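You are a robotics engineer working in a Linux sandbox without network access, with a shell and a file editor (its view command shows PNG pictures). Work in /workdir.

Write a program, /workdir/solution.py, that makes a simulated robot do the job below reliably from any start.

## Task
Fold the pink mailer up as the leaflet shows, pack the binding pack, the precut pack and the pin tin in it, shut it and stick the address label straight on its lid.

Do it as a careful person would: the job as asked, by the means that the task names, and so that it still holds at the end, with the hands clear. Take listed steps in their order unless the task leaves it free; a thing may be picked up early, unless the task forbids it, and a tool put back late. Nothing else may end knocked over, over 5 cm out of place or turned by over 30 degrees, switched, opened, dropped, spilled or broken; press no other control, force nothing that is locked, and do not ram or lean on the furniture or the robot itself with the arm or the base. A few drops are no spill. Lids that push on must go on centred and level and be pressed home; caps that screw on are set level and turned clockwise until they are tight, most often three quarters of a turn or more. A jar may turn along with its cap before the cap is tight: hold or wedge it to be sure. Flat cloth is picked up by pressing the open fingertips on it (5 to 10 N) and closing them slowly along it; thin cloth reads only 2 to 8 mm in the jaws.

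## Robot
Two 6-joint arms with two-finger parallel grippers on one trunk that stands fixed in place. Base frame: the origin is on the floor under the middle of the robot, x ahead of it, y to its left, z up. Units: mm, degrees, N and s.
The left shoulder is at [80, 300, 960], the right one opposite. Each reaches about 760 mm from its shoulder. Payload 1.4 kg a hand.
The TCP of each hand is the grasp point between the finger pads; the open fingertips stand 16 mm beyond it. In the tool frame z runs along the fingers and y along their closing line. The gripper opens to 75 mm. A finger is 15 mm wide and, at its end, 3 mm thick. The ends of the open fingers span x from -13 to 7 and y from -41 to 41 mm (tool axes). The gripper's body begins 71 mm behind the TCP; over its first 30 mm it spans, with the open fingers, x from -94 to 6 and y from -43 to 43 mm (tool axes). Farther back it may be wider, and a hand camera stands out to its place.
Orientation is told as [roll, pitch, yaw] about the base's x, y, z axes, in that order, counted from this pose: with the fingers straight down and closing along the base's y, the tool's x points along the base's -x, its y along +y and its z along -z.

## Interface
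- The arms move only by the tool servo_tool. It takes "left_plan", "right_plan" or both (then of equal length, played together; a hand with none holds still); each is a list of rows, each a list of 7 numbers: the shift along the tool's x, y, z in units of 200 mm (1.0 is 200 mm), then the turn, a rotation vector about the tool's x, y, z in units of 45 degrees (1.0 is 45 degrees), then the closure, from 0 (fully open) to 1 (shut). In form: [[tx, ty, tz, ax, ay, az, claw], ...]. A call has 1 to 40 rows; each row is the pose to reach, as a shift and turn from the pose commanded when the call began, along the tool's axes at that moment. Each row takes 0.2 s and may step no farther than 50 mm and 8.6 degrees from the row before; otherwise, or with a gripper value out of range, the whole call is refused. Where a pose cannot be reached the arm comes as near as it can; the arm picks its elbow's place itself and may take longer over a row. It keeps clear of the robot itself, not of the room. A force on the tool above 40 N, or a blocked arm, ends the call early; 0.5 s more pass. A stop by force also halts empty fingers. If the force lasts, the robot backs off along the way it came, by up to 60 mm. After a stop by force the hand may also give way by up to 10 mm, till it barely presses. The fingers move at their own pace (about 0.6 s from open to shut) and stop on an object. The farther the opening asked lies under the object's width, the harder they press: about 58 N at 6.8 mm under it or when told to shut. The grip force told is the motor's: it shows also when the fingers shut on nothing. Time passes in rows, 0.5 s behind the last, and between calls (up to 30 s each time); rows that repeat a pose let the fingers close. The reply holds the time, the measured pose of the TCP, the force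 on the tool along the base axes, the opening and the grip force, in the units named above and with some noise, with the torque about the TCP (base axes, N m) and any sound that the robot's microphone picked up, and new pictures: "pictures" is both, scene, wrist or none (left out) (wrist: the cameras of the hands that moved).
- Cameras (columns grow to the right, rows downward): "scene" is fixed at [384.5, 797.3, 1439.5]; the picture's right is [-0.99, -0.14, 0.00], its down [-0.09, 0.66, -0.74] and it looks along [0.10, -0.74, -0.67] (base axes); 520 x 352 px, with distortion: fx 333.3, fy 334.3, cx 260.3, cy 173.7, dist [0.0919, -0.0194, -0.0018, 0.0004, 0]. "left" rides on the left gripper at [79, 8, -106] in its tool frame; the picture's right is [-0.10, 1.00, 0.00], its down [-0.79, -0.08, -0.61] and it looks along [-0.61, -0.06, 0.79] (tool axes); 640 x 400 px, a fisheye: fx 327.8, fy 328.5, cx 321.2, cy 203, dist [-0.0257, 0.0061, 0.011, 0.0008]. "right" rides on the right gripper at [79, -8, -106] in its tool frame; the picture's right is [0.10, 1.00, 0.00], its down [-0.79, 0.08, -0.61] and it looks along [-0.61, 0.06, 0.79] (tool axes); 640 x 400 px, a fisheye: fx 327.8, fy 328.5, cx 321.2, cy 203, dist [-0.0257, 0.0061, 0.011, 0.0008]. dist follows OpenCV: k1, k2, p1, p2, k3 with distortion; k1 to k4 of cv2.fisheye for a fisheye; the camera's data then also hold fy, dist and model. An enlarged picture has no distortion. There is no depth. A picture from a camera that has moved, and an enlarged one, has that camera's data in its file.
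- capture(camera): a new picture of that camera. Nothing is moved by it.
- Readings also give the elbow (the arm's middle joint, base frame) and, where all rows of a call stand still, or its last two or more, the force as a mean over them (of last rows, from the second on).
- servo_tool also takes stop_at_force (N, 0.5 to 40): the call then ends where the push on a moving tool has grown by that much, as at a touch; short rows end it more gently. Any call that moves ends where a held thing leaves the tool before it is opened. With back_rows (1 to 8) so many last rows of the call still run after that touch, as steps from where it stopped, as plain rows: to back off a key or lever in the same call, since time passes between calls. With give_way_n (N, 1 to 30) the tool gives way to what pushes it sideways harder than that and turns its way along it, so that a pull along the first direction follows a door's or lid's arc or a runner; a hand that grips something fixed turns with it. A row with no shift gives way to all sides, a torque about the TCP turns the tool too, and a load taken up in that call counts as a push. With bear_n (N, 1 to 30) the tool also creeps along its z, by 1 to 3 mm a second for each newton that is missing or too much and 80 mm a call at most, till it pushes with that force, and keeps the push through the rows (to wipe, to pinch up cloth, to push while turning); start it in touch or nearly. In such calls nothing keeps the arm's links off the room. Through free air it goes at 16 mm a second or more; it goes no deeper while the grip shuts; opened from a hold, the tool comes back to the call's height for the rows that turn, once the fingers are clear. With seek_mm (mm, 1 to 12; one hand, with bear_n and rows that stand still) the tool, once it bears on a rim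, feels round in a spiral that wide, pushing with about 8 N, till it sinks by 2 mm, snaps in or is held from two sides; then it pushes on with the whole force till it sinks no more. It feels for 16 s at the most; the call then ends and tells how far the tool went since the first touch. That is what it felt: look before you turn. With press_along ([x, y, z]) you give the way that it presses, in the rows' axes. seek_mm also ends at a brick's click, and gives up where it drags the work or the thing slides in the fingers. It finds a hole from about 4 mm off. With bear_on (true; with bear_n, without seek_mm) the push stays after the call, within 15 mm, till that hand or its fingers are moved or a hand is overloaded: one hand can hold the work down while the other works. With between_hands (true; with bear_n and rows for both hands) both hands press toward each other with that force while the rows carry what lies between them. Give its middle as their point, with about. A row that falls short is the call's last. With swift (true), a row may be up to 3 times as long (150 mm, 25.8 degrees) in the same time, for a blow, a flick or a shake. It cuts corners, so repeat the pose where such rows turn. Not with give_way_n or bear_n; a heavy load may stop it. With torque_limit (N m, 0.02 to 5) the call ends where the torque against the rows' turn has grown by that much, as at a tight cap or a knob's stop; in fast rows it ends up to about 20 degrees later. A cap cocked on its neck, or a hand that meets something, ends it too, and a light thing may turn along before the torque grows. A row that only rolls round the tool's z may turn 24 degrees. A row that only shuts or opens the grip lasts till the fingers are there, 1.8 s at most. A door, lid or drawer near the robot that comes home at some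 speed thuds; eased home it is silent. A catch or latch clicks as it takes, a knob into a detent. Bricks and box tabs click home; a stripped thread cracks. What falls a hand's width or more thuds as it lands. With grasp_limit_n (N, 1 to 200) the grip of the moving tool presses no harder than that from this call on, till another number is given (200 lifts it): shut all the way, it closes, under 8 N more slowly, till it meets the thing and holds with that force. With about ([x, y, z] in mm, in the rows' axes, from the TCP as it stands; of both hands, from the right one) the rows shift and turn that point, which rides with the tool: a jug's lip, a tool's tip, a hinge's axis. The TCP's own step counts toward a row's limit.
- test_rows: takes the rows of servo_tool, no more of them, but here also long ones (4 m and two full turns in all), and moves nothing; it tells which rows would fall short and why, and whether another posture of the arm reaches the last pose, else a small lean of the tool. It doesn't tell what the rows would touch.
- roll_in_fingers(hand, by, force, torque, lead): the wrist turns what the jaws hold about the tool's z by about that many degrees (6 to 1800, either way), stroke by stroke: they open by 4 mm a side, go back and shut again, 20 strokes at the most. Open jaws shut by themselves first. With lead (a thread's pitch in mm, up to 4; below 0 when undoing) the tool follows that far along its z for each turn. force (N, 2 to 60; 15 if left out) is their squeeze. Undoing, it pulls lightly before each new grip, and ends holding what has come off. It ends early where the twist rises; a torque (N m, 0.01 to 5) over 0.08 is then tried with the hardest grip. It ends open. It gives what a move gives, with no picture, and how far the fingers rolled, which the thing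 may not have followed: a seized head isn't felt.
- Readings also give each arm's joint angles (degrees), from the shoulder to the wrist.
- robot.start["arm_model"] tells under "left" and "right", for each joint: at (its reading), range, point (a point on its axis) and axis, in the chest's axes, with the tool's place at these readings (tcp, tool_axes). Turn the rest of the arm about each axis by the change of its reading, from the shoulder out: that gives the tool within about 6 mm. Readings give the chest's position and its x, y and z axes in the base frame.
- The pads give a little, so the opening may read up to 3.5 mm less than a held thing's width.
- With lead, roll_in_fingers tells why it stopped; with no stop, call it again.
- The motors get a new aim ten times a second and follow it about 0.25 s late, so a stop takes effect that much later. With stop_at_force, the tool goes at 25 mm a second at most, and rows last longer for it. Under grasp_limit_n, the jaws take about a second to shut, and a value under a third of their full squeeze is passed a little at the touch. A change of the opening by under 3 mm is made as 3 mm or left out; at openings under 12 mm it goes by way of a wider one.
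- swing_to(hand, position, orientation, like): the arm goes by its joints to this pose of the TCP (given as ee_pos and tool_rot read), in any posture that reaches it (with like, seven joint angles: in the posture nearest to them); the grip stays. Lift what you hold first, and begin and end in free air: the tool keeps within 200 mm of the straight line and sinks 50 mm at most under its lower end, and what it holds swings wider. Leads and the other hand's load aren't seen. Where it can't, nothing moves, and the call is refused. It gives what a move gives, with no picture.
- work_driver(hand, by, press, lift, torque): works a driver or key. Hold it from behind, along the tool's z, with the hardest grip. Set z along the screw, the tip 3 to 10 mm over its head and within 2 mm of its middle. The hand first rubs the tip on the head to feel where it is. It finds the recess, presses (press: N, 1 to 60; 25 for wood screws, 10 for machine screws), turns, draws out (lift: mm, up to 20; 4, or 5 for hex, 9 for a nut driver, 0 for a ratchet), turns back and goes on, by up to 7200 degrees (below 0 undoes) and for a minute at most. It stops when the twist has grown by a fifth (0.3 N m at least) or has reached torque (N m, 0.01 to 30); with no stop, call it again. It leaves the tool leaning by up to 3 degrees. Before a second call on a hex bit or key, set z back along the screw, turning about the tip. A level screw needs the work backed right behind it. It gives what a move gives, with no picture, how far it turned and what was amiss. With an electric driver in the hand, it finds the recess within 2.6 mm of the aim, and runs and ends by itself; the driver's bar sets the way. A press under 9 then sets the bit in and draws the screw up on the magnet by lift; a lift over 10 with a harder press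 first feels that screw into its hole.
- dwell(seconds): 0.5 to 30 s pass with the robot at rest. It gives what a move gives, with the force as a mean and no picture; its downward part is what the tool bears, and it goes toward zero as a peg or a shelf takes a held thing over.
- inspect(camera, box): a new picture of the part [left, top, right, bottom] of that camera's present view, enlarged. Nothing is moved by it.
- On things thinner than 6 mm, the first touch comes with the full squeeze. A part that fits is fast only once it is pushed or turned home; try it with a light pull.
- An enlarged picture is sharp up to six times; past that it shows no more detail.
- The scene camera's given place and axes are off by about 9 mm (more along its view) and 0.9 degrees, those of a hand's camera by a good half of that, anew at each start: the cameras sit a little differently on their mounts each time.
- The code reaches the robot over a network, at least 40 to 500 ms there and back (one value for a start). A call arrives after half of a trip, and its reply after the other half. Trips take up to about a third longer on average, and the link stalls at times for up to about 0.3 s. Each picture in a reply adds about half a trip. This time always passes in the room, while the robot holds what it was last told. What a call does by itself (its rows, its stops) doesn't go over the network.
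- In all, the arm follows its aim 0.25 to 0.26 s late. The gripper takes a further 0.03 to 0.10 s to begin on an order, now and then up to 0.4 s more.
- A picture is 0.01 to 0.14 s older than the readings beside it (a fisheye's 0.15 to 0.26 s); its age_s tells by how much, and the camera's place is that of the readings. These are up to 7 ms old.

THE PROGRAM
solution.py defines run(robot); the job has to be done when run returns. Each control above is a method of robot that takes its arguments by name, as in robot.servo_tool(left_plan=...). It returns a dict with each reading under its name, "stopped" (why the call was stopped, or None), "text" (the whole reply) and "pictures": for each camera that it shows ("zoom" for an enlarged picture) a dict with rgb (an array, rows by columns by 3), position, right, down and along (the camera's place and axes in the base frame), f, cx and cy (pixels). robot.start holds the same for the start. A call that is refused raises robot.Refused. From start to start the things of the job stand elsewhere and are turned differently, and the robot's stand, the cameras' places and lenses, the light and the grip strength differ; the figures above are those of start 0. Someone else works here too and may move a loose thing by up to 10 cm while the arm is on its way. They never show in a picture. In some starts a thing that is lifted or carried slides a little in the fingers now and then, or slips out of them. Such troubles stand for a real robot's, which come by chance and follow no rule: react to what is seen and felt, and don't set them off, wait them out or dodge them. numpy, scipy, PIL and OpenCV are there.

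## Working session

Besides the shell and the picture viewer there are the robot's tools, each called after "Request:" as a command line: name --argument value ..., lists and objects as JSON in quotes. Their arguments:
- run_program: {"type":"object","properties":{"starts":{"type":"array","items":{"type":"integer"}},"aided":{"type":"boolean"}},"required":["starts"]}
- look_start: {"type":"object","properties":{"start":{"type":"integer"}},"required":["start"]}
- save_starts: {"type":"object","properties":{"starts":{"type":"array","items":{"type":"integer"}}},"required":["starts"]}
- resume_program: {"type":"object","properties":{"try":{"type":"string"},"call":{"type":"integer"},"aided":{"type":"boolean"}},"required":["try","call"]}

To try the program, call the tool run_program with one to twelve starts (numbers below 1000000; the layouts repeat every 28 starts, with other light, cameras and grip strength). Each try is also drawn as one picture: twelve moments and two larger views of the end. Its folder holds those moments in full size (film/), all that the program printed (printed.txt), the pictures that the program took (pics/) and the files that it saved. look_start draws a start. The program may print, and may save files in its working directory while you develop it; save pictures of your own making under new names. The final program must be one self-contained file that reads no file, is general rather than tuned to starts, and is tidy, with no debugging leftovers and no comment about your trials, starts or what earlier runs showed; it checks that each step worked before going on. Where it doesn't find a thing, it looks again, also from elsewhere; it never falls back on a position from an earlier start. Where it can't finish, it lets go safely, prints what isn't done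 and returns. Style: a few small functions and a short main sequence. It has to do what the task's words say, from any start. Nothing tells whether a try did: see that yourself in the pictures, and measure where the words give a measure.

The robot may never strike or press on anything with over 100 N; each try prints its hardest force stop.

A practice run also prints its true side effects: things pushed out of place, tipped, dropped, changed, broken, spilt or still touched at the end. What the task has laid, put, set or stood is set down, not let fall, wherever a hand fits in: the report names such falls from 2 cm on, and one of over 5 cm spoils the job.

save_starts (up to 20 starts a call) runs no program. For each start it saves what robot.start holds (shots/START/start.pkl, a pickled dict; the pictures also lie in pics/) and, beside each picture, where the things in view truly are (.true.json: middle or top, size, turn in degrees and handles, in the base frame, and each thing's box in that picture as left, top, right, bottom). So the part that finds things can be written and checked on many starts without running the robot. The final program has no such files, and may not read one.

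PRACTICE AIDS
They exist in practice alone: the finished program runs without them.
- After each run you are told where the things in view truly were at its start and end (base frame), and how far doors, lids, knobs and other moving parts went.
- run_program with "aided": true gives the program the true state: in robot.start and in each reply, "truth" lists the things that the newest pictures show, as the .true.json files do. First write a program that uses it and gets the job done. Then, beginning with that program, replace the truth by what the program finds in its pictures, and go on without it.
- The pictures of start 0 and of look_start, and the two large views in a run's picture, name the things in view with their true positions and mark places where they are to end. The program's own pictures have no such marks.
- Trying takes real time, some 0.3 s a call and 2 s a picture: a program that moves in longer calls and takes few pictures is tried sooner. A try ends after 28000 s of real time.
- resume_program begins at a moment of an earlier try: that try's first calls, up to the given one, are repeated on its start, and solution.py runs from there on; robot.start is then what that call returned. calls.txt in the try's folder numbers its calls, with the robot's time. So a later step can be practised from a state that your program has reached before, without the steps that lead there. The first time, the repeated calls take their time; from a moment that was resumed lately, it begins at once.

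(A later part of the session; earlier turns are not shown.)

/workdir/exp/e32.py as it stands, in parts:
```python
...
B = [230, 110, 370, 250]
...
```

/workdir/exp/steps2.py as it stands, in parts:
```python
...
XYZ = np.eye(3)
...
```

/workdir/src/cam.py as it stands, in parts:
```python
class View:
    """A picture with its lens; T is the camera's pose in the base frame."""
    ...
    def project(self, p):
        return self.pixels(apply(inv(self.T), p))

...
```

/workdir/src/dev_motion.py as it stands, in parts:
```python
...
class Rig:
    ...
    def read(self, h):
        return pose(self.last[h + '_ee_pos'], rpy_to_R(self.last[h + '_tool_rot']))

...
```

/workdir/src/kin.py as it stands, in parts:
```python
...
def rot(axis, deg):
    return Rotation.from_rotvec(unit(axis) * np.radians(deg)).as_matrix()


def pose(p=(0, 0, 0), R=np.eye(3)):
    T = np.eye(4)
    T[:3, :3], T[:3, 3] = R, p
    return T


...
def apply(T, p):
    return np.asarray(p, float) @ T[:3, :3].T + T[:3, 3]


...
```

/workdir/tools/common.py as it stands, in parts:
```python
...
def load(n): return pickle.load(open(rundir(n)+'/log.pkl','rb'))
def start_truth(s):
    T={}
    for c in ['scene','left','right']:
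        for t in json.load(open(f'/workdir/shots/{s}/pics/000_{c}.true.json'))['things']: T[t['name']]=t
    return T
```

```bash
cd /workdir && cat tools/fit0.py tools/mkcal.py tools/edges.py tools/truths.py tools/common.py tools/lp.py tools/x.sh tools/o.sh exp/cal.py; ls shots/0 shots/0/pics; ls runs | tail -5; ls runs/057*
```

```text
exec(open('/workdir/tools/common.py').read())
from scipy.optimize import least_squares
HALF=np.array([(0,-110),(7,-113),(10,-120),(91,-120),(91,-119),(124,-119),(143,-105),(143,-66),(138,-60.5),(93,-60.5),(93,-58.5),(155.4,-58.5),(155.4,-56.5),(220,-54),
 (220,54),(155.4,56.5),(155.4,58.5),(93,58.5),(93,60.5),(138,60.5),(143,66),(143,105),(124,119),(91,119),(88,122),(100,128),(115,141),(128,158),(137,178),(137,214),(85,232),(81,235),(80,275),(76,285),(66,290),(0,290)],float)
def outline(H): return np.vstack([H,(H[::-1]*[-1,1])[1:-1]])
def samples(poly,step=4):
    P=[];N=[];I=[]
    for i,(a,b) in enumerate(zip(poly,np.roll(poly,-1,0))):
        L=np.linalg.norm(b-a);n=int(L/step)
        for k in range(n):
            P.append(a+(b-a)*(k+.5)/n);N.append(vec(b[1]-a[1],a[0]-b[0])/L);I.append((i,(k+.5)/n))
    return np.array(P),np.array(N),np.array(I)
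def pinkness(rgb):
    f=cv2.GaussianBlur(rgb.astype(np.float32),(0,0),0.7)
    return (f[...,0]+f[...,2]-2*f[...,1])/(f.sum(2)+30), f.max(2)
def measure(v,M,P,N,k,pk,val):
    P3=apply(M,np.c_[P,0*P[:,0]]);Q3=apply(M,np.c_[P+np.c_[-N[:,1],N[:,0]],0*P[:,0]])
    a=v.project(P3);t=v.project(Q3)-a;t/=np.linalg.norm(t,axis=1)[:,None]
    n=np.c_[t[:,1],-t[:,0]];n*=np.sign(((v.project(apply(M,np.c_[P+N,0*P[:,0]]))-a)*n).sum(1))[:,None]
    s=np.arange(-k-2,k+2.01,.5);uv=a[:,None]+s[None,:,None]*n[:,None]
    pr=v.sample(pk,uv);vv=v.sample(val,uv)
    g=pr[:,:-8]-pr[:,8:];g2=pr[:,3:-5]-pr[:,5:-3]
    j=(g+g2).argmax(1);ii=np.arange(len(P));jj=np.clip(j,1,g.shape[1]-2)
    G=g+g2;den=G[ii,jj-1]-2*G[ii,jj]+G[ii,jj+1];off=0.5*(G[ii,jj-1]-G[ii,jj+1])/np.minimum(den,-1e-6)
    d=s[4:-4][jj]+.5*np.clip(off,-1,1)
    ok=(g[ii,j]>0.08)&(vv[ii,jj+8]>90)&(vv[ii,jj]>90)&(j==jj)&(a[:,0]>5)&(a[:,0]<v.rgb.shape[1]-5)&(a[:,1]>5)&(a[:,1]<v.rgb.shape[0]-5)
    return P3,a+d[:,None]*n,n,ok
def nudge(x): return pose(x[:3],Rotation.from_rotvec(np.radians(x[3:6])).as_matrix())
def fit(v,M,H=HALF):
    P,N,I=samples(outline(H));pk,val=pinkness(v.rgb)
    for k in (25,18,12,8,5,3,3):
        P3,m,n,ok=measure(v,M,P,N,k,pk,val);T0=v.T.copy()
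        def res(x): return ((v.pixels(apply(inv(T0@nudge(x)),P3[ok]))-m[ok])*n[ok]).sum(1)
        o=least_squares(res,np.zeros(6),loss='cauchy',f_scale=max(k/5,.5));v.T=T0@nudge(o.x)
    return I[ok],m[ok],n[ok],np.median(abs(o.fun))
def draw(v,M,H=HALF):
    P,N,I=samples(outline(H),2);im=v.rgb.copy()
    for p in v.project(apply(M,np.c_[P,0*P[:,0]])):
        if 0<=p[0]<im.shape[1]-1 and 0<=p[1]<im.shape[0]-1: im[int(p[1]+.5),int(p[0]+.5)]=(0,255,0)
    return im[::-1,::-1]
if __name__=='__main__':
    L=load(5);M=pose((418,45,742),rot((0,0,1),-67));ims=[];D=[]
    for n,name,kw,r,cmd in L:
        for h in SIDE:
            if h in (r.get('pictures') or {}) and n<25:
                v=View(r['pictures'][h]);T0=v.T.copy();I,m,nn,e=fit(v,M)
                tool=pose(r[h+'_ee_pos'],rpy_to_R(r[h+'_tool_rot']));E=v.T@inv(T0)
                print(n,h,len(I),round(e,2),'tcp err',apply(E,tool[:3,3])-tool[:3,3],'rot base',rotvec(E[:3,:3]),'rot tool',tool[:3,:3].T@rotvec(E[:3,:3]),np.delete(r[h+'_joint angles'],2))
                ims.append(draw(v,M))
    Image.fromarray(np.vstack([np.hstack(ims[i:i+3]) for i in (0,6)])).save('view/a.png')
exec(open('/workdir/tools/fit0.py').read().split("if __name__")[0])
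D,H,ex=pickle.load(open('calib2.pkl','rb'))
out={}
for run in ('006_start3','006_start19'):
  for h in SIDE:
    S=[d for d in D if d['run']==run and d['h']==h]
    for d in S: d['q']=ik(h,d['tool'])[0]; d['C']=inv(d['tool'])@d['T0']
    Q0=vec(35,35,90,45,90,0)
    def res(x,raw=False):
        o=[]
        for d in S:
            T=joint_frames(h,d['q']+x[:6]+x[12:18]*np.radians(d['q']-Q0))[2]@d['C']@nudge(x[6:12])
            o.append(np.r_[apply(T@inv(d['C']),(0,0,0))-apply(d['v'].T@inv(d['C']),(0,0,0)),3*rotvec(T[:3,:3]@d['v'].T[:3,:3].T)])
        return np.array(o) if raw else np.r_[np.ravel(o),x/np.r_[[3]*6,[3]*3,[.7]*3,[1]*6]]
    o=least_squares(res,np.zeros(18),max_nfev=5);r=res(o.x,True)
    print(run,h,r.std(0),o.x)
    out[int(run.split('start')[1]),h]=np.round(o.x,2).tolist()
    print(np.mean([d['C'] for d in S],0).round(4).tolist())
open('exp/cal.py','w').write('\nCALS = '+repr(out)+'\n')
exec(open('/workdir/tools/fit0.py').read().split("if __name__")[0])
H=np.array([[0,-109.3],[8.7,-111.7],[10.4,-119.9],[90.6,-119.9],[88.5,-118.4],[119.6,-116.2],[144.5,-102.5],[144.8,-64.5],[139.4,-59.4],[93,-60.5],[93.1,-59.2],[156.1,-59.3],[155.2,-56.3],[220,-53.2],[220,53.2],[155,56.3],[156.2,59.1],[93.1,59.8],[93,60.5],[138.8,59.8],[144.8,64],[144.7,102.6],[121,116.3],[90.8,118.4],[88.1,122.1],[102.2,127.3],[116.2,138.5],[130.9,157.3],[138.7,172.6],[138.4,211.2],[86.3,229.7],[80.9,238.1],[80.5,273.6],[75.6,283.6],[64.9,291.2],[0,291.6]])
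ims=[];E={}
for s in range(28):
    st=pickle.load(open(f'shots/{s}/start.pkl','rb')); m=start_truth(s)['pink mailer']
    M=pose((*m['centre'][:2],742),rot((0,0,1),m['yaw']))
    v=View(st['pictures']['scene']);T00=v.T.copy()
    P,N,I=samples(outline(H));pk,val=pinkness(v.rgb);x=np.zeros(6)
    for k in (12,8,5,3,3):
        P3,mm,n,ok=measure(v,M,P,N,k,pk,val)
        def res(x): return np.r_[((v.pixels(apply(inv(T00@nudge(x)),P3[ok]))-mm[ok])*n[ok]).sum(1),x/[6,6,9,.6,.6,.6]*.5]
        x=least_squares(res,x,loss='cauchy',f_scale=max(k/5,.5)).x;v.T=T00@nudge(x)
    X,Y=np.meshgrid(np.arange(900,100,-1.0),np.arange(600,-600,-4.0),indexing='ij')
    im=v.sample(v.rgb,v.project(np.stack([X,Y,X*0+740],-1))).astype(float)
    g=im.sum(2); d=g[:-4]-g[4:]; prof=np.percentile(d[:,60:260],60,axis=1); prof[:450]=0
    e=X[2:-2,0][prof.argmax()];E[s]=e
    print(s,int(e),'mailer-edge',int(m['centre'][0]-e),'yaw',int(m['yaw']),'label-edge',int(start_truth(s)['address label']['centre'][0]-e),x.round(1))
    im=cv2.resize(im.astype(np.uint8),(300,200),interpolation=cv2.INTER_AREA);cv2.line(im,(0,int((900-e)/4)),(40,int((900-e)/4)),(0,255,0));cv2.putText(im,str(s),(3,14),0,.5,(255,255,0),2);ims.append(im)
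while len(ims)%5: ims.append(ims[0]*0)
cv2.imwrite('view/a.png',np.vstack([np.hstack(ims[i:i+5]) for i in range(0,len(ims),5)])[...,::-1]);pickle.dump(E,open('edges.pkl','wb'))
import pickle,json,glob
def truth(s):
    P={}
    for f in glob.glob(f'/workdir/shots/{s}/pics/*.true.json'):
        d=json.load(open(f))
        for t in (d if isinstance(d,list) else next(v for v in d.values() if isinstance(v,list) and v and isinstance(v[0],dict))): P[t['name']]=t
    return P
import sys,glob,pickle,json
exec(open('/workdir/src/kin.py').read()); exec(open('/workdir/src/cam.py').read())
np.set_printoptions(precision=2,suppress=True,linewidth=200)
from PIL import Image
def rundir(n): return glob.glob(f'/workdir/runs/{n:03d}_*')[0]
def load(n): return pickle.load(open(rundir(n)+'/log.pkl','rb'))
def start_truth(s):
    T={}
    for c in ['scene','left','right']:
        for t in json.load(open(f'/workdir/shots/{s}/pics/000_{c}.true.json'))['things']: T[t['name']]=t
    return T
# montage of logged pictures: lp.py RUN cols scale n1 n2 ... (call numbers; ranges a-b)
import sys,pickle,glob
from PIL import Image, ImageDraw
run=glob.glob(f'/workdir/runs/{int(sys.argv[1]):03d}_*')[0] if sys.argv[1].isdigit() else (sorted(glob.glob('/workdir/runs/*'))[-1] if sys.argv[1]=='last' else sys.argv[1])
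cols=int(sys.argv[2]);sc=float(sys.argv[3])
want=[]
for a in sys.argv[4:]:
    if '-' in a: x,y=a.split('-');want+=list(range(int(x),int(y)+1))
    else: want.append(int(a))
L=pickle.load(open(run+'/log.pkl','rb'))
ims=[]
for e in L:
    if want and e[0] not in want: continue
    for c,p in (e[3].get('pictures') or {}).items():
        i=Image.fromarray(p['rgb'])
        if c in('left','right') or (c=='zoom' and e[2].get('camera')!='scene'): i=i.rotate(180)
        s=sc*min(640/i.width,400/i.height)
        i=i.resize((int(i.width*s),int(i.height*s)),Image.LANCZOS)
        ImageDraw.Draw(i).text((3,3),f'{e[0]} {c}',fill=(255,255,0));ims.append(i)
w=max(i.width for i in ims);h=max(i.height for i in ims)
M=Image.new('RGB',(w*min(cols,len(ims)),h*((len(ims)+cols-1)//cols)))
for k,i in enumerate(ims): M.paste(i,((k%cols)*w,(k//cols)*h))
M.save('/workdir/view/a.png');print(len(ims),M.size)
#!/bin/bash
# build solution.py from the dev parts + experiment(s), and dry-run it
cd /workdir; tools/mk.sh src/kin.py src/cam.py src/blank.py src/dev_geo.py src/dev_motion.py src/dev2.py src/dev3.py src/dev4.py "$@"
mkdir -p /tmp/dry; cd /tmp/dry; python3 /workdir/tools/dry.py "$@" 2>&1 | cut -c1-260 | tail -40
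#!/bin/bash
# show out.txt of the last run and build the montage
cd /workdir; R=$(ls -dt runs/* | head -1); cut -c1-260 $R/out.txt | tail -60; rm -f view/a.png; python3 tools/lp.py $R "$@"

CALS = {(3, 'left'): [0.69, -0.24, 0.77, -0.99, 2.11, 0.85, -1.5, 5.56, 3.26, -0.3, -0.36, -0.08, -0.44, -0.34, -0.53, -0.65, 0.0, -0.1], (3, 'right'): [0.1, 1.4, -2.43, 3.65, 2.06, -0.18, 4.05, -2.45, -3.02, 0.1, 0.02, -0.57, -0.75, 0.18, 0.61, -0.2, -0.37, -0.06], (19, 'left'): [-0.07, -2.62, 4.16, -3.94, -0.95, 1.03, 3.52, 1.72, 2.41, -0.89, 0.8, 0.05, 0.45, -0.51, -1.87, -1.79, -0.32, -0.04], (19, 'right'): [1.87, -1.96, 3.68, -5.39, 2.3, 1.5, -1.77, 1.75, -1.24, -0.13, 0.6, 0.81, 0.67, -1.68, -2.11, -0.53, -0.18, -0.04]}
shots/0:
pics
start.pkl

shots/0/pics:
000_left.json
000_left.png
000_left.true.json
000_right.json
000_right.png
000_right.true.json
000_scene.json
000_scene.png
000_scene.true.json
053_start19
054_start19
055_start19
056_start19
057_start19
calls.txt
film
film.png
log.pkl
out.txt
pics
printed.txt
solution.py
```

View /workdir/start0/pics/000_scene.png

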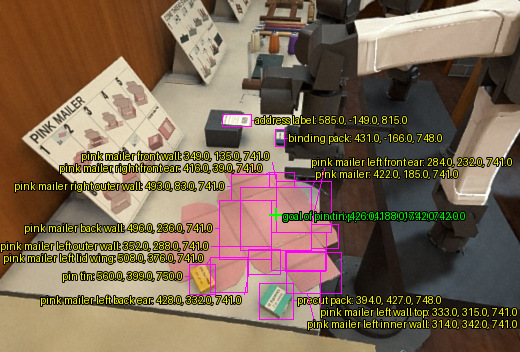

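```bash
cd /workdir && ls -l --time-style=full-iso runs/006_start3 runs/006_start19 | cut -c24-120 | head -30; python3 - <<'E'
exec(open('/workdir/tools/common.py').read())
E=pickle.load(open('edges.pkl','rb'))
for s in range(28):
    T=start_truth(s); st=pickle.load(open(f'shots/{s}/start.pkl','rb'))
    f=lambda n:(' '.join(str(int(c)) for c in T[n]['centre'][:2])+' '+str(int(T[n]['yaw']))) if n in T else '-'
    oth=[n for n in T if not n.startswith('pink') and n not in('binding pack','precut pack','pin tin','address label','label feeder') and 'goal' not in n]
    p=st['pictures']['scene']
    print(s,int(E[s]),'|M',f('pink mailer'),'|B',f('binding pack'),'|P',f('precut pack'),'|T',f('pin tin'),'|L',f('address label'),'|cam',np.round(p['position']).astype(int),int(p['f']),oth,st['chest position'])
E
```

```text
t     1457 1970-01-01 00:00:00.000000000 +0000 calls.txt
t     4096 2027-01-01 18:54:39.936060809 +0000 film
t  1445346 1970-01-01 00:00:00.000000000 +0000 film.png
t 51136947 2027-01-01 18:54:33.260060527 +0000 log.pkl
t     4096 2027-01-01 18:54:33.160754409 +0000 pics
t     7619 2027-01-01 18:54:33.168060523 +0000 printed.txt
t     7992 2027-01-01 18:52:18.986078330 +0000 solution.py



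t     1458 1970-01-01 00:00:00.000000000 +0000 calls.txt
t     4096 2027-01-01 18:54:48.292061161 +0000 film
t  1356756 1970-01-01 00:00:00.000000000 +0000 film.png
t 51140319 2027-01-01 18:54:41.768060886 +0000 log.pkl
t     4096 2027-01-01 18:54:41.731815660 +0000 pics
t     7622 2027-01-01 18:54:41.736060885 +0000 printed.txt
t     7992 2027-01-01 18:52:19.084846321 +0000 solution.py
0 375 |M 422 185 -55 |B 431 -166 -86 |P 394 427 -115 |T 560 399 129 |L 585 -149 -86 |cam [ 384  797 1440] 333 [] [-0.0, -0.0, 960.1]
1 201 |M 480 1 49 |B 279 -338 44 |P 478 221 -22 |T 502 303 -93 |L 484 -406 -124 |cam [ 152  662 1388] 434 [] [-0.0, 0.0, 960.0]
2 303 |M 444 93 -124 |B 422 -274 105 |P 611 369 -4 |T 495 356 121 |L 644 -234 -81 |cam [ 331  778 1566] 400 [] [-0.1, -0.0, 960.0]
3 250 |M 418 45 -67 |B 386 -327 -99 |P 388 339 -50 |T 493 286 -81 |L 609 -232 -79 |cam [-214 1023 2026] 467 [] [0.1, -0.2, 960.0]
4 151 |M 437 52 -52 |B 590 -334 -160 |P 613 144 -99 |T 562 261 102 |L 694 -376 -89 |cam [ 326  487 1606] 292 [] [0.1, 0.0, 960.0]
5 348 |M 442 -127 -95 |B 499 -459 156 |P 550 180 -150 |T 643 91 71 |L 668 -369 -89 |cam [  247 -1134  1552] 467 [] [0.0, -0.1, 959.9]
6 301 |M 416 -35 -96 |B 692 -236 172 |P 578 164 55 |T 446 248 6 |L 584 -418 -53 |cam [ 316  616 1606] 396 [] [-0.0, -0.0, 960.0]
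7 249 |M 409 27 -96 |B 378 -269 -110 |P 617 316 -100 |T 555 191 94 |L 594 -274 -126 |cam [ 325  620 1618] 377 [] [-0.1, -0.0, 959.9]
8 300 |M 487 9 42 |B 484 -243 89 |P 506 271 -34 |T 510 362 30 |L 612 -223 -60 |cam [ 236  938 1674] 467 [] [0.0, -0.0, 960.1]
9 202 |M 302 57 -106 |B 380 -232 -132 |P 236 280 64 |T 336 408 -98 |L 502 -260 -116 |cam [  80 1071 1563] 467 [] [-0.0, 0.0, 960.1]
10 250 |M 383 -60 -122 |B 276 -255 96 |P 306 237 -13 |T 412 251 76 |L 492 -374 -116 |cam [  -21 -1034  1537] 467 [] [-0.1, -0.3, 960.0]
11 297 |M 426 197 -119 |B 483 -181 -104 |P 360 398 22 |T 560 390 -129 |L 600 -227 -83 |cam [ 209  795 1845] 419 [] [0.0, 0.0, 960.0]
12 301 |M 424 82 -65 |B 395 -293 133 |P 433 389 -154 |T 606 345 151 |L 552 -227 -129 |cam [ 274  773 1411] 342 [] [0.0, 0.0, 960.1]
13 150 |M 466 172 -97 |B 446 -148 -121 |P 662 370 3 |T 565 466 -163 |L 631 -138 -84 |cam [ 345  662 1583] 322 [] [0.0, -0.1, 959.9]
14 252 |M 495 171 -156 |B 400 -237 116 |P 354 319 -120 |T 478 367 -148 |L 523 -287 -94 |cam [ 318 -696 1319] 391 [] [0.2, -0.0, 960.0]
15 342 |M 451 -2 -79 |B 588 -312 -131 |P 455 288 -24 |T 690 262 166 |L 687 -320 -77 |cam [ 137 -753 1936] 454 ['cone pin', 'thread guide'] [0.0, -0.0, 959.9]
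16 249 |M 490 19 142 |B 330 -349 116 |P 334 248 -123 |T 481 239 22 |L 592 -363 -122 |cam [ 139 -630 1538] 406 [] [-0.3, -0.0, 960.0]
17 351 |M 456 154 -102 |B 488 -304 107 |P 680 253 -51 |T 621 365 104 |L 702 -219 -57 |cam [ 424  587 1584] 318 [] [0.2, 0.1, 960.1]
18 250 |M 417 -24 -108 |B 514 -300 110 |P 312 255 119 |T 404 249 -178 |L 615 -317 -85 |cam [ 353  637 1421] 330 ['cone pin', 'thread guide'] [-0.0, -0.2, 960.0]
19 301 |M 411 90 -89 |B 485 -311 176 |P 427 412 -58 |T 625 305 48 |L 595 -123 -109 |cam [ 138  760 1331] 354 [] [0.1, 0.1, 960.0]
20 250 |M 447 -48 -58 |B 345 -317 28 |P 384 217 -15 |T 476 208 -159 |L 465 -429 -64 |cam [ 139  536 1372] 415 [] [-0.0, 0.1, 960.1]
21 249 |M 380 23 -72 |B 491 -290 175 |P 364 417 -139 |T 412 329 108 |L 601 -290 -66 |cam [  69  950 1726] 437 [] [0.1, 0.1, 960.0]
22 300 |M 410 107 -94 |B 388 -349 -93 |P 647 327 -62 |T 411 309 -84 |L 641 -188 -118 |cam [ 335 -806 1355] 415 [] [-0.0, 0.0, 960.1]
23 244 |M 380 -40 -61 |B 382 -390 -20 |P 306 197 76 |T 533 89 -92 |L 494 -436 -64 |cam [  92  543 1332] 401 [] [0.0, 0.0, 960.0]
24 249 |M 418 -95 -96 |B 470 -377 119 |P 350 247 -153 |T 545 120 16 |L 575 -387 -123 |cam [ 207  499 1520] 302 ['cone pin', 'thread guide', 'square mast'] [-0.1, 0.0, 960.0]
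25 148 |M 512 158 133 |B 526 -164 -35 |P 539 403 -169 |T 719 289 127 |L 703 -185 -96 |cam [ 347 -562 1406] 416 [] [-0.0, -0.1, 959.9]
26 200 |M 325 30 -82 |B 300 -320 -119 |P 403 320 -30 |T 500 272 75 |L 511 -244 -81 |cam [ 267  604 1562] 341 [] [0.0, -0.1, 960.0]
27 298 |M 421 -76 -65 |B 416 -397 78 |P 631 191 -82 |T 471 300 11 |L 595 -379 -84 |cam [ 279  547 1711] 373 ['cone pin', 'thread guide', 'square mast'] [-0.0, -0.1, 960.2]
```

```bash
cd /workdir && ls runs/057_start19/pics | head -8; ls runs/057_start19/pics | wc -l; cat runs/057_start19/pics/$(ls runs/057_start19/pics | grep json | head -4 | tail -1) | cut -c1-900; echo; head -c 600 runs/057_start19/calls.txt; du -sh runs; df -h /workdir | tail -1; nproc; free -m | head -2; python3 tools/edges.py > /dev/null
```

```text
673_zoom.json
673_zoom.png
681_right.json
681_right.png
683_zoom.json
683_zoom.png
684_right.json
684_right.png
52
{"position": [456.1, -159.5, 887.2], "right": [-0.5349, 0.0314, -0.8443], "down": [-0.2656, 0.9424, 0.2034], "along": [0.8021, 0.333, -0.4957], "f": 327.8, "cx": 321.2, "cy": 203.0, "fy": 328.5, "dist": [-0.0257, 0.0061, 0.011, 0.0008], "model": "fisheye", "age_s": 0.221}

1 2.4 s servo_tool
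2 5.5 s servo_tool
3 7.3 s servo_tool
4 9.2 s servo_tool
5 11.2 s servo_tool
6 13.9 s servo_tool
7 15.8 s servo_tool
8 17.4 s servo_tool
9 18.9 s servo_tool
10 20.1 s servo_tool
11 21.4 s servo_tool
12 23.9 s servo_tool
13 24.8 s swing_to
14 25.7 s swing_to
15 25.8 s inspect
16 27.5 s servo_tool
17 28.7 s servo_tool
18 30.6 s servo_tool
19 32.4 s servo_tool
20 34.3 s servo_tool
21 35.9 s servo_tool
22 37.6 s servo_tool
23 39.0 s servo_tool
24 40.3 s servo_tool
25 42.7 s servo_tool
26 43.6 s swing_to
27 44.5 s swing_to
28 44.6 s inspect
29 46.0 s servo_tool
30 47.0 s servo_to999M	runs
/dev/vda        252G  2.5G   79G   4% /
2
               total        used        free      shared  buff/cache   available
Mem:            3984         303        3566          13         335        3681
```

View /workdir/view/a.png

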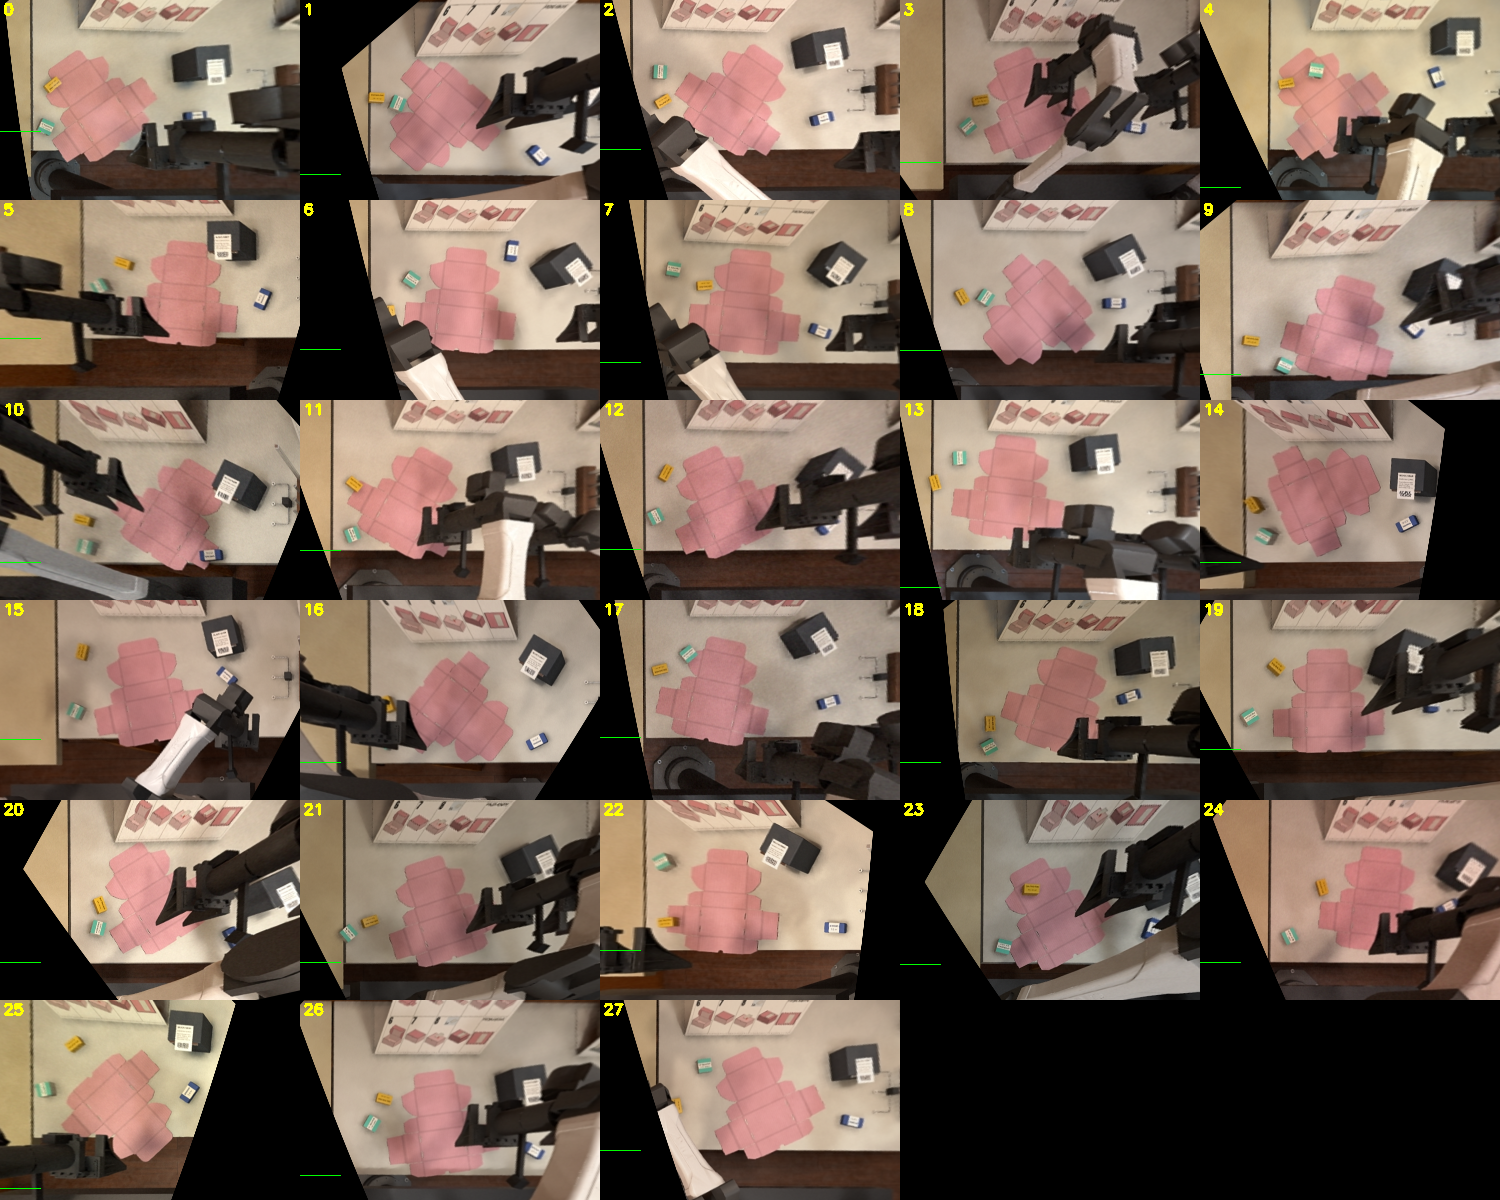

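```bash
cd /workdir
python3 - <<'E'
exec(open('/workdir/tools/common.py').read())
for r in (34,39,45,47,49,53,55,56):
    L=load(r); print(r,[(e[0],e[2].get('camera')[0]+('z' if e[1]=='inspect' else '')) for e in L if e[3].get('pictures') and e[1] in('capture','inspect')][:60], [p['rgb'].shape for e in L for p in (e[3].get('pictures') or {}).values()][:1])
E
python3 tools/lp.py 53 3 1.0 $(python3 -c "
exec(open('/workdir/tools/common.py').read())
L=[e[0] for e in load(53) if e[3].get('pictures')]; print(*L[:24:4])")
```

```text
34 [(15, 'sz'), (28, 'sz'), (42, 'sz'), (55, 'sz'), (69, 'sz'), (81, 'sz'), (85, 'sz'), (90, 'sz'), (91, 'rz'), (93, 'sz'), (96, 'sz'), (100, 'sz'), (102, 'sz'), (105, 'sz'), (107, 'l'), (111, 'sz'), (113, 'sz'), (118, 'sz')] [(353, 520, 3)]
39 [(111, 'sz'), (118, 'sz'), (124, 'sz'), (135, 'sz'), (148, 'sz'), (154, 'sz'), (157, 'sz'), (160, 'sz'), (169, 'sz'), (176, 'sz'), (178, 'sz'), (187, 'sz'), (194, 'sz'), (196, 'sz')] [(353, 520, 3)]
45 [(299, 'sz'), (302, 'sz'), (312, 'sz'), (318, 'sz'), (331, 'sz'), (334, 'sz')] [(353, 520, 3)]
47 [(364, 'sz'), (366, 'sz'), (368, 'sz'), (370, 'sz'), (375, 'sz'), (376, 'l'), (377, 'r')] [(353, 520, 3)]
49 [(394, 'sz'), (395, 'r'), (414, 'sz'), (415, 'l'), (433, 'sz'), (434, 'l'), (437, 'sz')] [(353, 520, 3)]
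53 [(449, 'sz'), (457, 'sz'), (460, 'sz'), (469, 'sz'), (476, 'sz'), (483, 'sz'), (488, 'sz'), (491, 'sz'), (496, 'sz'), (503, 'sz'), (507, 'sz'), (511, 'sz'), (515, 'sz'), (518, 'sz'), (526, 'sz'), (529, 'sz'), (536, 'sz'), (540, 'sz'), (544, 'sz'), (549, 'sz'), (552, 'sz'), (557, 'sz'), (562, 'sz'), (564, 'sz'), (567, 'sz'), (570, 'sz'), (573, 'sz'), (578, 'sz'), (583, 'sz'), (588, 'sz'), (593, 'sz'), (598, 'sz'), (603, 'sz'), (608, 'sz'), (613, 'sz'), (618, 'sz'), (623, 'sz'), (628, 'sz'), (633, 'sz'), (636, 'sz'), (638, 'sz'), (640, 'sz'), (642, 'sz')] [(353, 520, 3)]
55 [(558, 'sz'), (563, 'sz'), (565, 'sz'), (567, 'sz'), (569, 'sz'), (571, 'sz'), (573, 'sz'), (575, 'sz'), (577, 'sz'), (579, 'sz'), (582, 'sz'), (584, 'sz'), (586, 'sz'), (588, 'sz'), (590, 'sz'), (592, 'sz'), (594, 'sz'), (596, 'sz'), (598, 'sz'), (600, 'sz'), (602, 'sz')] [(353, 520, 3)]
56 [(608, 'r'), (609, 'rz'), (613, 'r'), (614, 'rz'), (615, 'sz'), (616, 'sz'), (620, 'l'), (621, 'lz')] [(400, 640, 3)]
6 (1767, 800)
```

View /workdir/view/a.png

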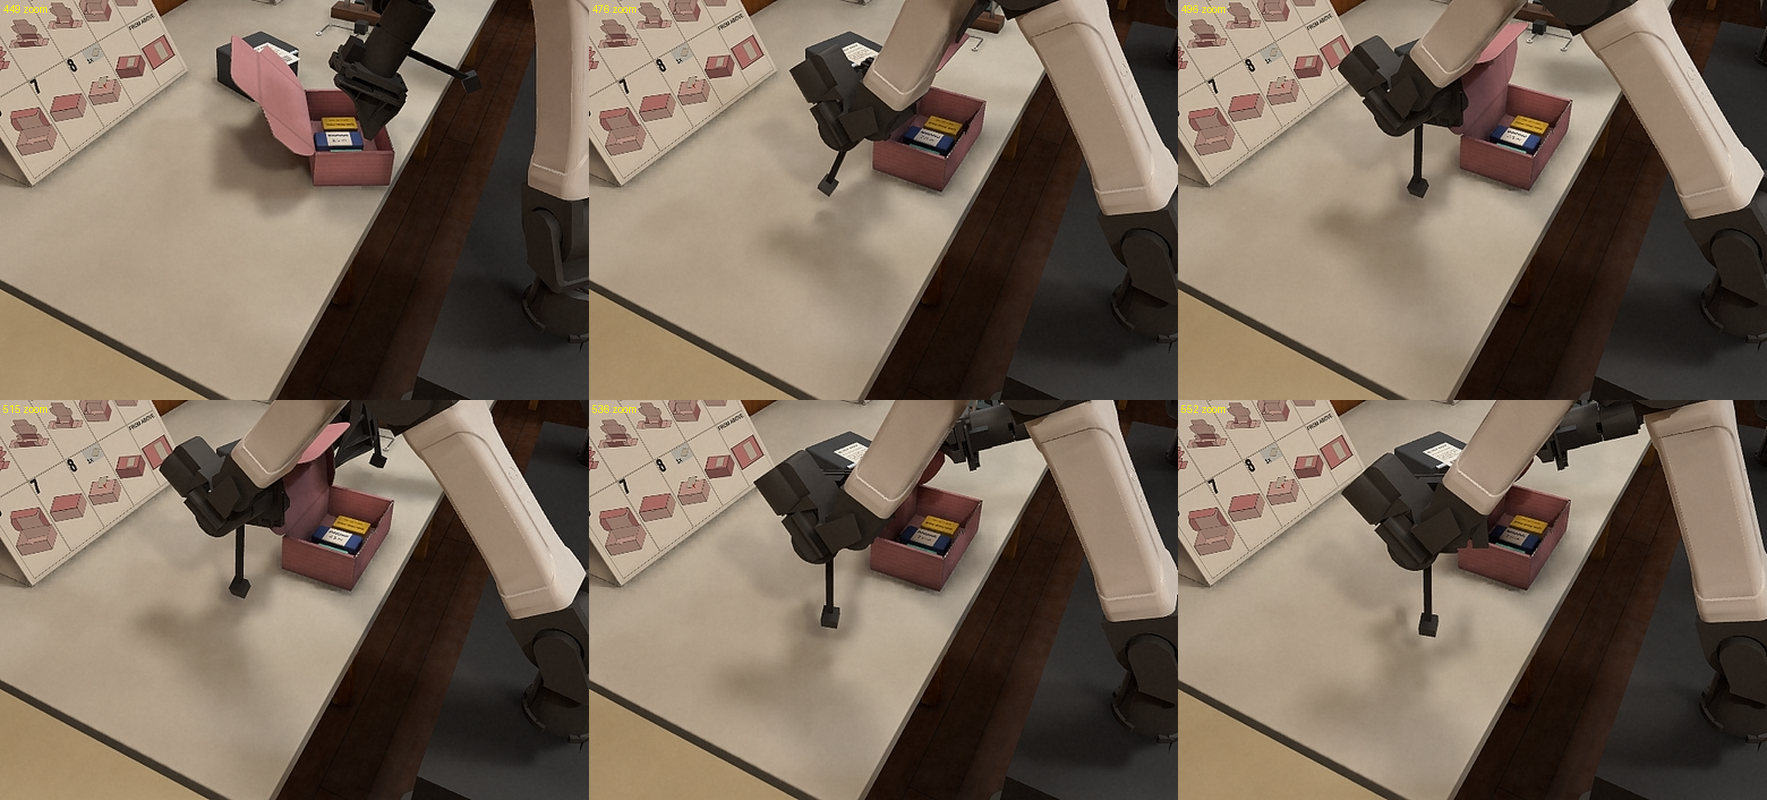

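```bash
cd /workdir && cat exp/e26.py exp/e25.py | cut -c1-250; sed -n 1,30p exp/e6.py | cut -c1-220; cat > /tmp/col.py <<'E'
exec(open('/workdir/tools/common.py').read())
rows=[]
def balance(rgb):
    f=cv2.GaussianBlur(rgb.astype(np.float32),(0,0),0.7)+4
    s=f[::4,::4].reshape(-1,3); l=np.log(s[:,[0,2]]/s[:,[1]])
    ok=(s[:,1]>90)&(s.max(1)<250)&(abs(l[:,0]-.1)<.22)&(abs(l[:,1]+.15)<.3)
    return f,np.median(l[ok],0),np.median(s[ok,1]),ok.mean()
for s in range(0,28):
    st=pickle.load(open(f'shots/{s}/start.pkl','rb')); T=start_truth(s)
    for c in ('scene','left','right'):
        v=View(st['pictures'][c]); f,w,g,fr=balance(v.rgb)
        m=T['pink mailer']; M=pose((*m['centre'][:2],742),rot((0,0,1),m['yaw']))
        uv=v.project(apply(M,[(u,vv,0) for u in range(-60,61,10) for vv in range(-60,230,10)]))
        uv=uv[(uv>3).all(1)&(uv[:,0]<v.rgb.shape[1]-3)&(uv[:,1]<v.rgb.shape[0]-3)].astype(int)
        if len(uv)<50: continue
        p=f[uv[:,1],uv[:,0]]; p=p[p[:,0]>90]
        if len(p)<30: continue
        l=np.median(np.log(p[:,[0,2]]/p[:,[1]]),0)
        rows.append([*w,g,fr,*l,*(l-w),np.median(p[:,0])])
rows=np.array(rows); print(len(rows)); print(np.percentile(rows,[0,5,50,95,100],axis=0).round(2))
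E
python3 /tmp/col.py
```

```text
RESUME = (49, 437)
def main(g):
    hold_wall(g, 'left'); carry(g, 'left', MM(420, 0, -90)); observe(g, 'carried')
    wrap(g, 'right', 'right wing', 190, 22, 0, 1, 152)
    hold_wall_r = box.G; drop_wall(g, 'left'); home(g, 'left')
    hold_wall(g, 'right')
    wrap(g, 'left', 'left wing', 190, 22, 0, 1, 152)
    home(g, 'left'); drop_wall(g, 'right'); home(g, 'right'); observe(g, 'end')
RESUME = (47, 377)
def main(g):
    home(g, 'left')
    pack(g, 'right', 'binding pack', 40, (0, 180), (8, 4), 90, 20)
    home(g, 'right')
    pack(g, 'left', 'pin tin', 60, (90, -90), (52.5, 2), 0, 26)
    pack(g, 'left', 'precut pack', 52, (0, 90, 180, -90), (-46.5, 2), 0, 10)
    home(g, 'left'); observe(g, 'packed')

def low_edge(R):
    e = vec(1, 37.5, 18)
    return e * (1, -1, 1) if (R @ e)[2] > (R @ (e * (1, -1, 1)))[2] else e

def run(robot):
    g = Rig2(robot, 19)
    B = [170, 130, 370, 290]
    try:
        M = g.M(); W = lambda *p: apply(M, p)
        g.ttravel('left', at(W(-260, 0, 100), lean(-90, 20, 90)), claw=0)
        R = lean(45, 20, 0)
        g.ttravel('right', at(W(60, 20, 80), R), claw=1)
        g.tgo('right', at(W(60, 20, 15), R), at(W(60, 20, -25), R), step=10); g.rep('right')
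        edge = low_edge(lean(-90, 20, 90))
        A = lambda u, z, t: at(W(u, 0, z), lean(-90, t, 90), edge)
        g.tgo('left', A(-229, 50, 6), A(-229, 15, 6))
        g.tgo('left', A(-229, -2, 6), A(-202, -2, 6), step=4, hold=1); g.rep('left', 'pushed', edge)
        g.tgo('left', A(-202, 8, 6), step=2, hold=1); g.rep('left', 'up', edge); g.look('', None, 'left')
        for t in (20, 35, 50, 60):
            g.tgo('left', A(-202, 9, t), step=10, turn=3, hold=1); g.rep('left', t, edge); g.look('', None, 'left')
        g.tgo('left', A(-185, 9, 60), step=3, hold=1); g.rep('left', 'in', edge); g.look('', None, 'left')
        g.tgo('left', A(-135, 9, 55), step=5, hold=1); g.rep('left', 'in', edge); g.look('', B)
        for a in (45, 70, 90):
            p = (-93 - 45 * np.cos(np.radians(a)), 45 * np.sin(np.radians(a)))
            g.tgo('left', A(*p, 45), step=5, hold=1); g.rep('left', a, edge); g.look('', B)
            g.tgo('left', A(-170, 15, 55), step=10, hold=1); g.look('released', B)
        g.call('dwell', seconds=20); g.look('20 s', B)
    finally:
        g.save()
84
[[  0.06  -0.29 132.12   0.09   0.19  -0.11   0.07   0.07 157.76]
 [  0.06  -0.24 144.51   0.22   0.27  -0.07   0.17   0.08 172.25]
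 [  0.1   -0.12 175.55   0.43   0.37  -0.02   0.27   0.1  214.72]
 [  0.17  -0.08 204.99   0.56   0.43   0.03   0.3    0.22 257.65]
 [  0.2   -0.06 220.61   0.65   0.47   0.04   0.32   0.26 258.7 ]]
```

```bash
mkdir -p /workdir/final && cd /workdir && cat > final/a_math.py <<'E'
"""Folds a flat mailer into a box, packs it, shuts it and labels it.

Lengths are in mm, angles in degrees and forces in N. A pose is a 4 x 4 matrix. The mailer's own frame has its
origin under the middle of its floor, u to its right and v towards its lid.
"""
import itertools

import cv2
import numpy as np
from scipy.optimize import least_squares
from scipy.spatial import cKDTree
from scipy.spatial.transform import Rotation

TABLE = 740.0
X, Y, UP = XYZ = np.eye(3)
EYE = np.eye(4)
DOWN = np.diag([-1.0, 1.0, -1.0])


class Failed(Exception):
    """A step did not work."""


# ---------------------------------------------------------------- poses

def vec(*a):
    return np.array(a, float)


def norm(v):
    return np.linalg.norm(v, axis=-1)


def unit(v):
    return np.asarray(v, float) / np.maximum(norm(v), 1e-9)[..., None]


def sin(deg):
    return np.sin(np.radians(deg))


def cos(deg):
    return np.cos(np.radians(deg))


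def heading(v):
    return np.degrees(np.arctan2(v[..., 1], v[..., 0]))


def wrapped(deg, period=360):
    return (deg + period / 2) % period - period / 2


def rot(axis, deg):
    x, y, z = axis
    K = np.array([[0, -z, y], [z, 0, -x], [-y, x, 0]])
    deg = np.asarray(deg, float)[..., None, None]
    return XYZ + sin(deg) * K + (1 - cos(deg)) * (K @ K)


def rotvec(R):
    return np.degrees(Rotation.from_matrix(R).as_rotvec())


def pose(p=(0, 0, 0), R=XYZ):
    p = np.asarray(p, float)
    T = np.zeros(np.broadcast_shapes(p.shape[:-1], R.shape[:-2]) + (4, 4))
    T[..., :3, :3], T[..., :3, 3], T[..., 3, 3] = R, p, 1
    return T


def nudge(x):
    """The pose that shifts by x[:3] and turns by the rotation vector x[3:]."""
    return pose(x[..., :3], Rotation.from_rotvec(np.radians(x[..., 3:6])).as_matrix())


def change(A, B):
    """The nudge that leads from pose A to pose B."""
    D = inv(A) @ B
    return np.concatenate([D[..., :3, 3], rotvec(D[..., :3, :3])], -1)


def inv(T):
    return np.linalg.inv(T)


def apply(T, p):
    p = np.asarray(p, float)
    if p.ndim == 1:
        return T[..., :3, :3] @ p + T[..., :3, 3]
    return p @ np.swapaxes(T[..., :3, :3], -1, -2) + T[..., None, :3, 3]


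def about(p, axis, deg):
    R = rot(axis, deg)
    return pose(p - R @ np.asarray(p, float), R)


def lying(x, y, yaw):
    """The pose of a thing on the table."""
    return pose(np.stack(np.broadcast_arrays(x, y, TABLE), -1), rot(UP, yaw))


def yaw_of(T):
    return heading(T[..., :2, 0])


def between(A, B, t, centre=(0, 0, 0)):
    """Part of the way from A to B, with the given point on a straight line."""
    C = pose(centre)
    return A @ C @ nudge(np.multiply.outer(t, change(A @ C, B @ C))) @ inv(C)


def lifted(T, height):
    return pose(np.multiply.outer(height, UP)) @ T


def backed(T, way):
    return T @ pose(np.multiply.outer(way, -UP))


def grid(*ranges):
    return np.stack(np.meshgrid(*ranges, indexing='ij'), -1).reshape(-1, len(ranges))

E
cat > final/b_arm.py <<'E'

# ---------------------------------------------------------------- the arms' geometry

TIP = vec(1, 0, 18)
WRIST = vec(-44, 0, -166.3)
Q_LOW = vec(-148, -88, 2, -88, 2, -118)
Q_HIGH = vec(173, 118, 175, 88, 178, 118)
Q_MIDDLE = vec(35, 35, 90, 45, 90, 0)
STIFFNESS = vec(80, 80, 80, 15, 10, 10)
# Balls (centre, radius) that cover the hand, in the tool frame, and the arm's links, with all joints at zero.
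HAND_BALLS = np.array([
    (0, 0, 8, 9), (-20, 0, -30, 18), (-10, 30, -70, 15), (-10, -30, -70, 15), (-85, 32, -68, 14), (-85, -32, -68, 14),
    (-48, 25, -70, 18), (-48, -25, -70, 18), (-44, 0, -110, 29), (82, 0, -120, 22), (35, 0, -112, 12), (*WRIST, 33)])
LINK_BALLS = np.array([
    (-15, 0, 1543, 28), (-50, 0, 1543, 32), (-50, 0, 1518, 32), (20, 14, 1473, 36), (20, -14, 1473, 36),
    (32, 0, 1420, 30), (46, 0, 1362, 30), (63, 0, 1294, 32), (80, 0, 1224, 42), (80, 0, 1140, 36), (80, 0, 1060, 36)])
BALL_LINKS = [3, 3, 3, 3, 3, 2, 2, 2, 2, 1, 1]
RADII = np.r_[HAND_BALLS[:, 3], LINK_BALLS[:, 3]]


def axes(z, y):
    """The orientation with this z axis and its y axis nearest to y."""
    x = unit(np.cross(y, z))
    return np.column_stack([x, np.cross(unit(z), x), unit(z)])


def lean(towards, tilt, roll=0, rake=0):
    """Fingers that point down, tilted towards a heading, rolled about themselves and raked in their own plane."""
    return rot(UP, towards) @ rot(Y, -np.asarray(tilt)) @ rot(UP, roll) @ DOWN @ rot(Y, -np.asarray(rake))


def at(p, R, point=TIP):
    """The tool pose with orientation R that brings a point of the tool to p."""
    return pose(p - R @ point, R)


def finger(y):
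    """The end of the finger whose pad lies at y in the tool frame."""
    return TIP + y * Y


class Arm:
    """Kinematics of one arm; side is 1 for the left and -1 for the right."""

    def __init__(self, side):
        self.side = side
        self.mount = vec(0, 300 * side, 0)
        self.points = self.mount + [(60, 0, 919), (80, 0, 960), (80, 0, 1224), (20, 0, 1469), (20, 0, 1543), (20, 0, 1543)]
        self.axes = np.array([-side * UP, Y, Y, Y, -side * X, Y])
        self.tool = pose((64, 133.7 * side, 1543), rot(X, 90 * side))

    def links(self, q):
        turns = [about(p, a, q[..., k]) for k, (p, a) in enumerate(zip(self.points, self.axes))]
        return np.stack(list(itertools.accumulate(turns, np.matmul)), -3)

    def forward(self, q):
        return self.links(q)[..., 5, :, :] @ self.tool

    def solve(self, T):
        """The joint angles for a tool pose, and their margin to the limits (below 0: out of reach)."""
        w = apply(T, WRIST) - self.mount - (60, 0, 960)
        turn = heading(w)
        R = rot(UP, -turn) @ T[..., :3, :3]
        pitch = heading(R[..., [2, 0], 2])
        out = np.hypot(w[..., 0], w[..., 1]) - 20 - 74 * sin(pitch)
        up = w[..., 2] - 74 * cos(pitch)
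        span, upper, fore, crook = np.hypot(out, up), 264.0, 252.2, 13.76
        bend = np.degrees(np.arccos(np.clip((span ** 2 - upper ** 2 - fore ** 2) / (2 * upper * fore), -1, 1)))
        shoulder = np.degrees(np.arctan2(out, up) - np.arctan2(fore * sin(bend), upper + fore * cos(bend)))
        swivel = np.degrees(np.arccos(np.clip(-self.side * R[..., 1, 2], -1, 1)))
        roll = self.side * heading((rot(Y, -pitch) @ R)[..., 0, :2])
        q = np.stack([-self.side * turn, shoulder, bend + crook, wrapped(pitch - shoulder - bend - crook), swivel, roll], -1)
        return q, np.minimum(np.minimum(q - Q_LOW, Q_HIGH - q).min(-1), (upper + fore - 6 - span) / 2)

    def balls(self, q):
        links = self.links(q)
        centres = np.c_[LINK_BALLS[:, :3] + self.mount, np.ones(len(LINK_BALLS))]
        arm = (links[..., BALL_LINKS, :3, :] @ centres[:, :, None])[..., 0]
        return np.concatenate([apply(links[..., 5, :, :] @ self.tool, HAND_BALLS[:, :3]), arm], -2)

    def jacobian(self, q, point):
        """How a point of the tool moves with each joint, in mm per radian."""
        links = self.links(q)
        axis = (links[:, :3, :3] @ self.axes[:, :, None])[..., 0]
        origin = (links[:, :3, :3] @ self.points[:, :, None])[..., 0] + links[:, :3, 3]
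        return np.cross(axis, apply(links[5] @ self.tool, point) - origin)

    def loaded(self, T, force, point=TIP):
        """The pose to aim at so that the soft arm, with its tool at T, pushes with this force."""
        q = self.solve(T)[0]
        return self.forward(q + np.degrees(self.jacobian(q, point) @ force / 1000 / STIFFNESS))

    def compliance(self, T, point):
        J = self.jacobian(self.solve(T)[0], point)
        return J.T @ (J / STIFFNESS[:, None]) / 1000


def stand_gap(balls):
    return (np.hypot(np.maximum(balls[..., 0] - 160, 0), np.maximum(balls[..., 2] - 875, 0)) - RADII).min(-1)


def arm_gap(a, b):
    return (norm(a[..., :, None, :] - b[..., None, :, :]) - RADII[:, None] - RADII).min((-1, -2))

E
cat > /tmp/t1.py <<'E'
import time
old={}; exec(open('/workdir/src/kin.py').read()+open('/workdir/src/blank.py').read()+open('/workdir/src/dev_geo.py').read(),old)
exec(open('/workdir/final/a_math.py').read()+open('/workdir/final/b_arm.py').read())
rng=np.random.default_rng(0)
for h,s in (('left',1),('right',-1)):
    A=Arm(s); Q=Q_MIDDLE+rng.uniform(-1,1,(200,6))*[40,30,40,40,70,100]
    T=A.forward(Q); print(abs(T-np.array([old['joint_frames'](h,q)[2] for q in Q])).max(), abs(A.solve(T)[0]-Q).max(), abs(A.solve(T)[1]-[old['ik'](h,t)[1] for t in T]).max())
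    b=A.balls(Q[0]); o=old['spheres'](h,T[0]); print(np.round([norm(b-p).min() for p in o],1))
    t=time.time(); [A.forward(A.solve(T[0])[0]) for _ in range(100)]; print((time.time()-t)*10,'ms')
E
python3 /tmp/t1.py
```

```text
1.2505552149377763e-12 0.027436524211807978 0.0007851117913446615
[0.  0.  0.  0.  0.  0.  0.  0.  0.  3.3 0.  0.  0.  0.  0.  0.5 0.3 0.3]
0.15557527542114258 ms
1.4779288903810084e-12 0.027830615411119197 0.000785111791287818
[0.  0.  0.  0.  0.  0.  0.  0.  0.  3.3 0.  0.  0.  0.  0.  0.5 0.3 0.3]
0.14714956283569336 ms
```

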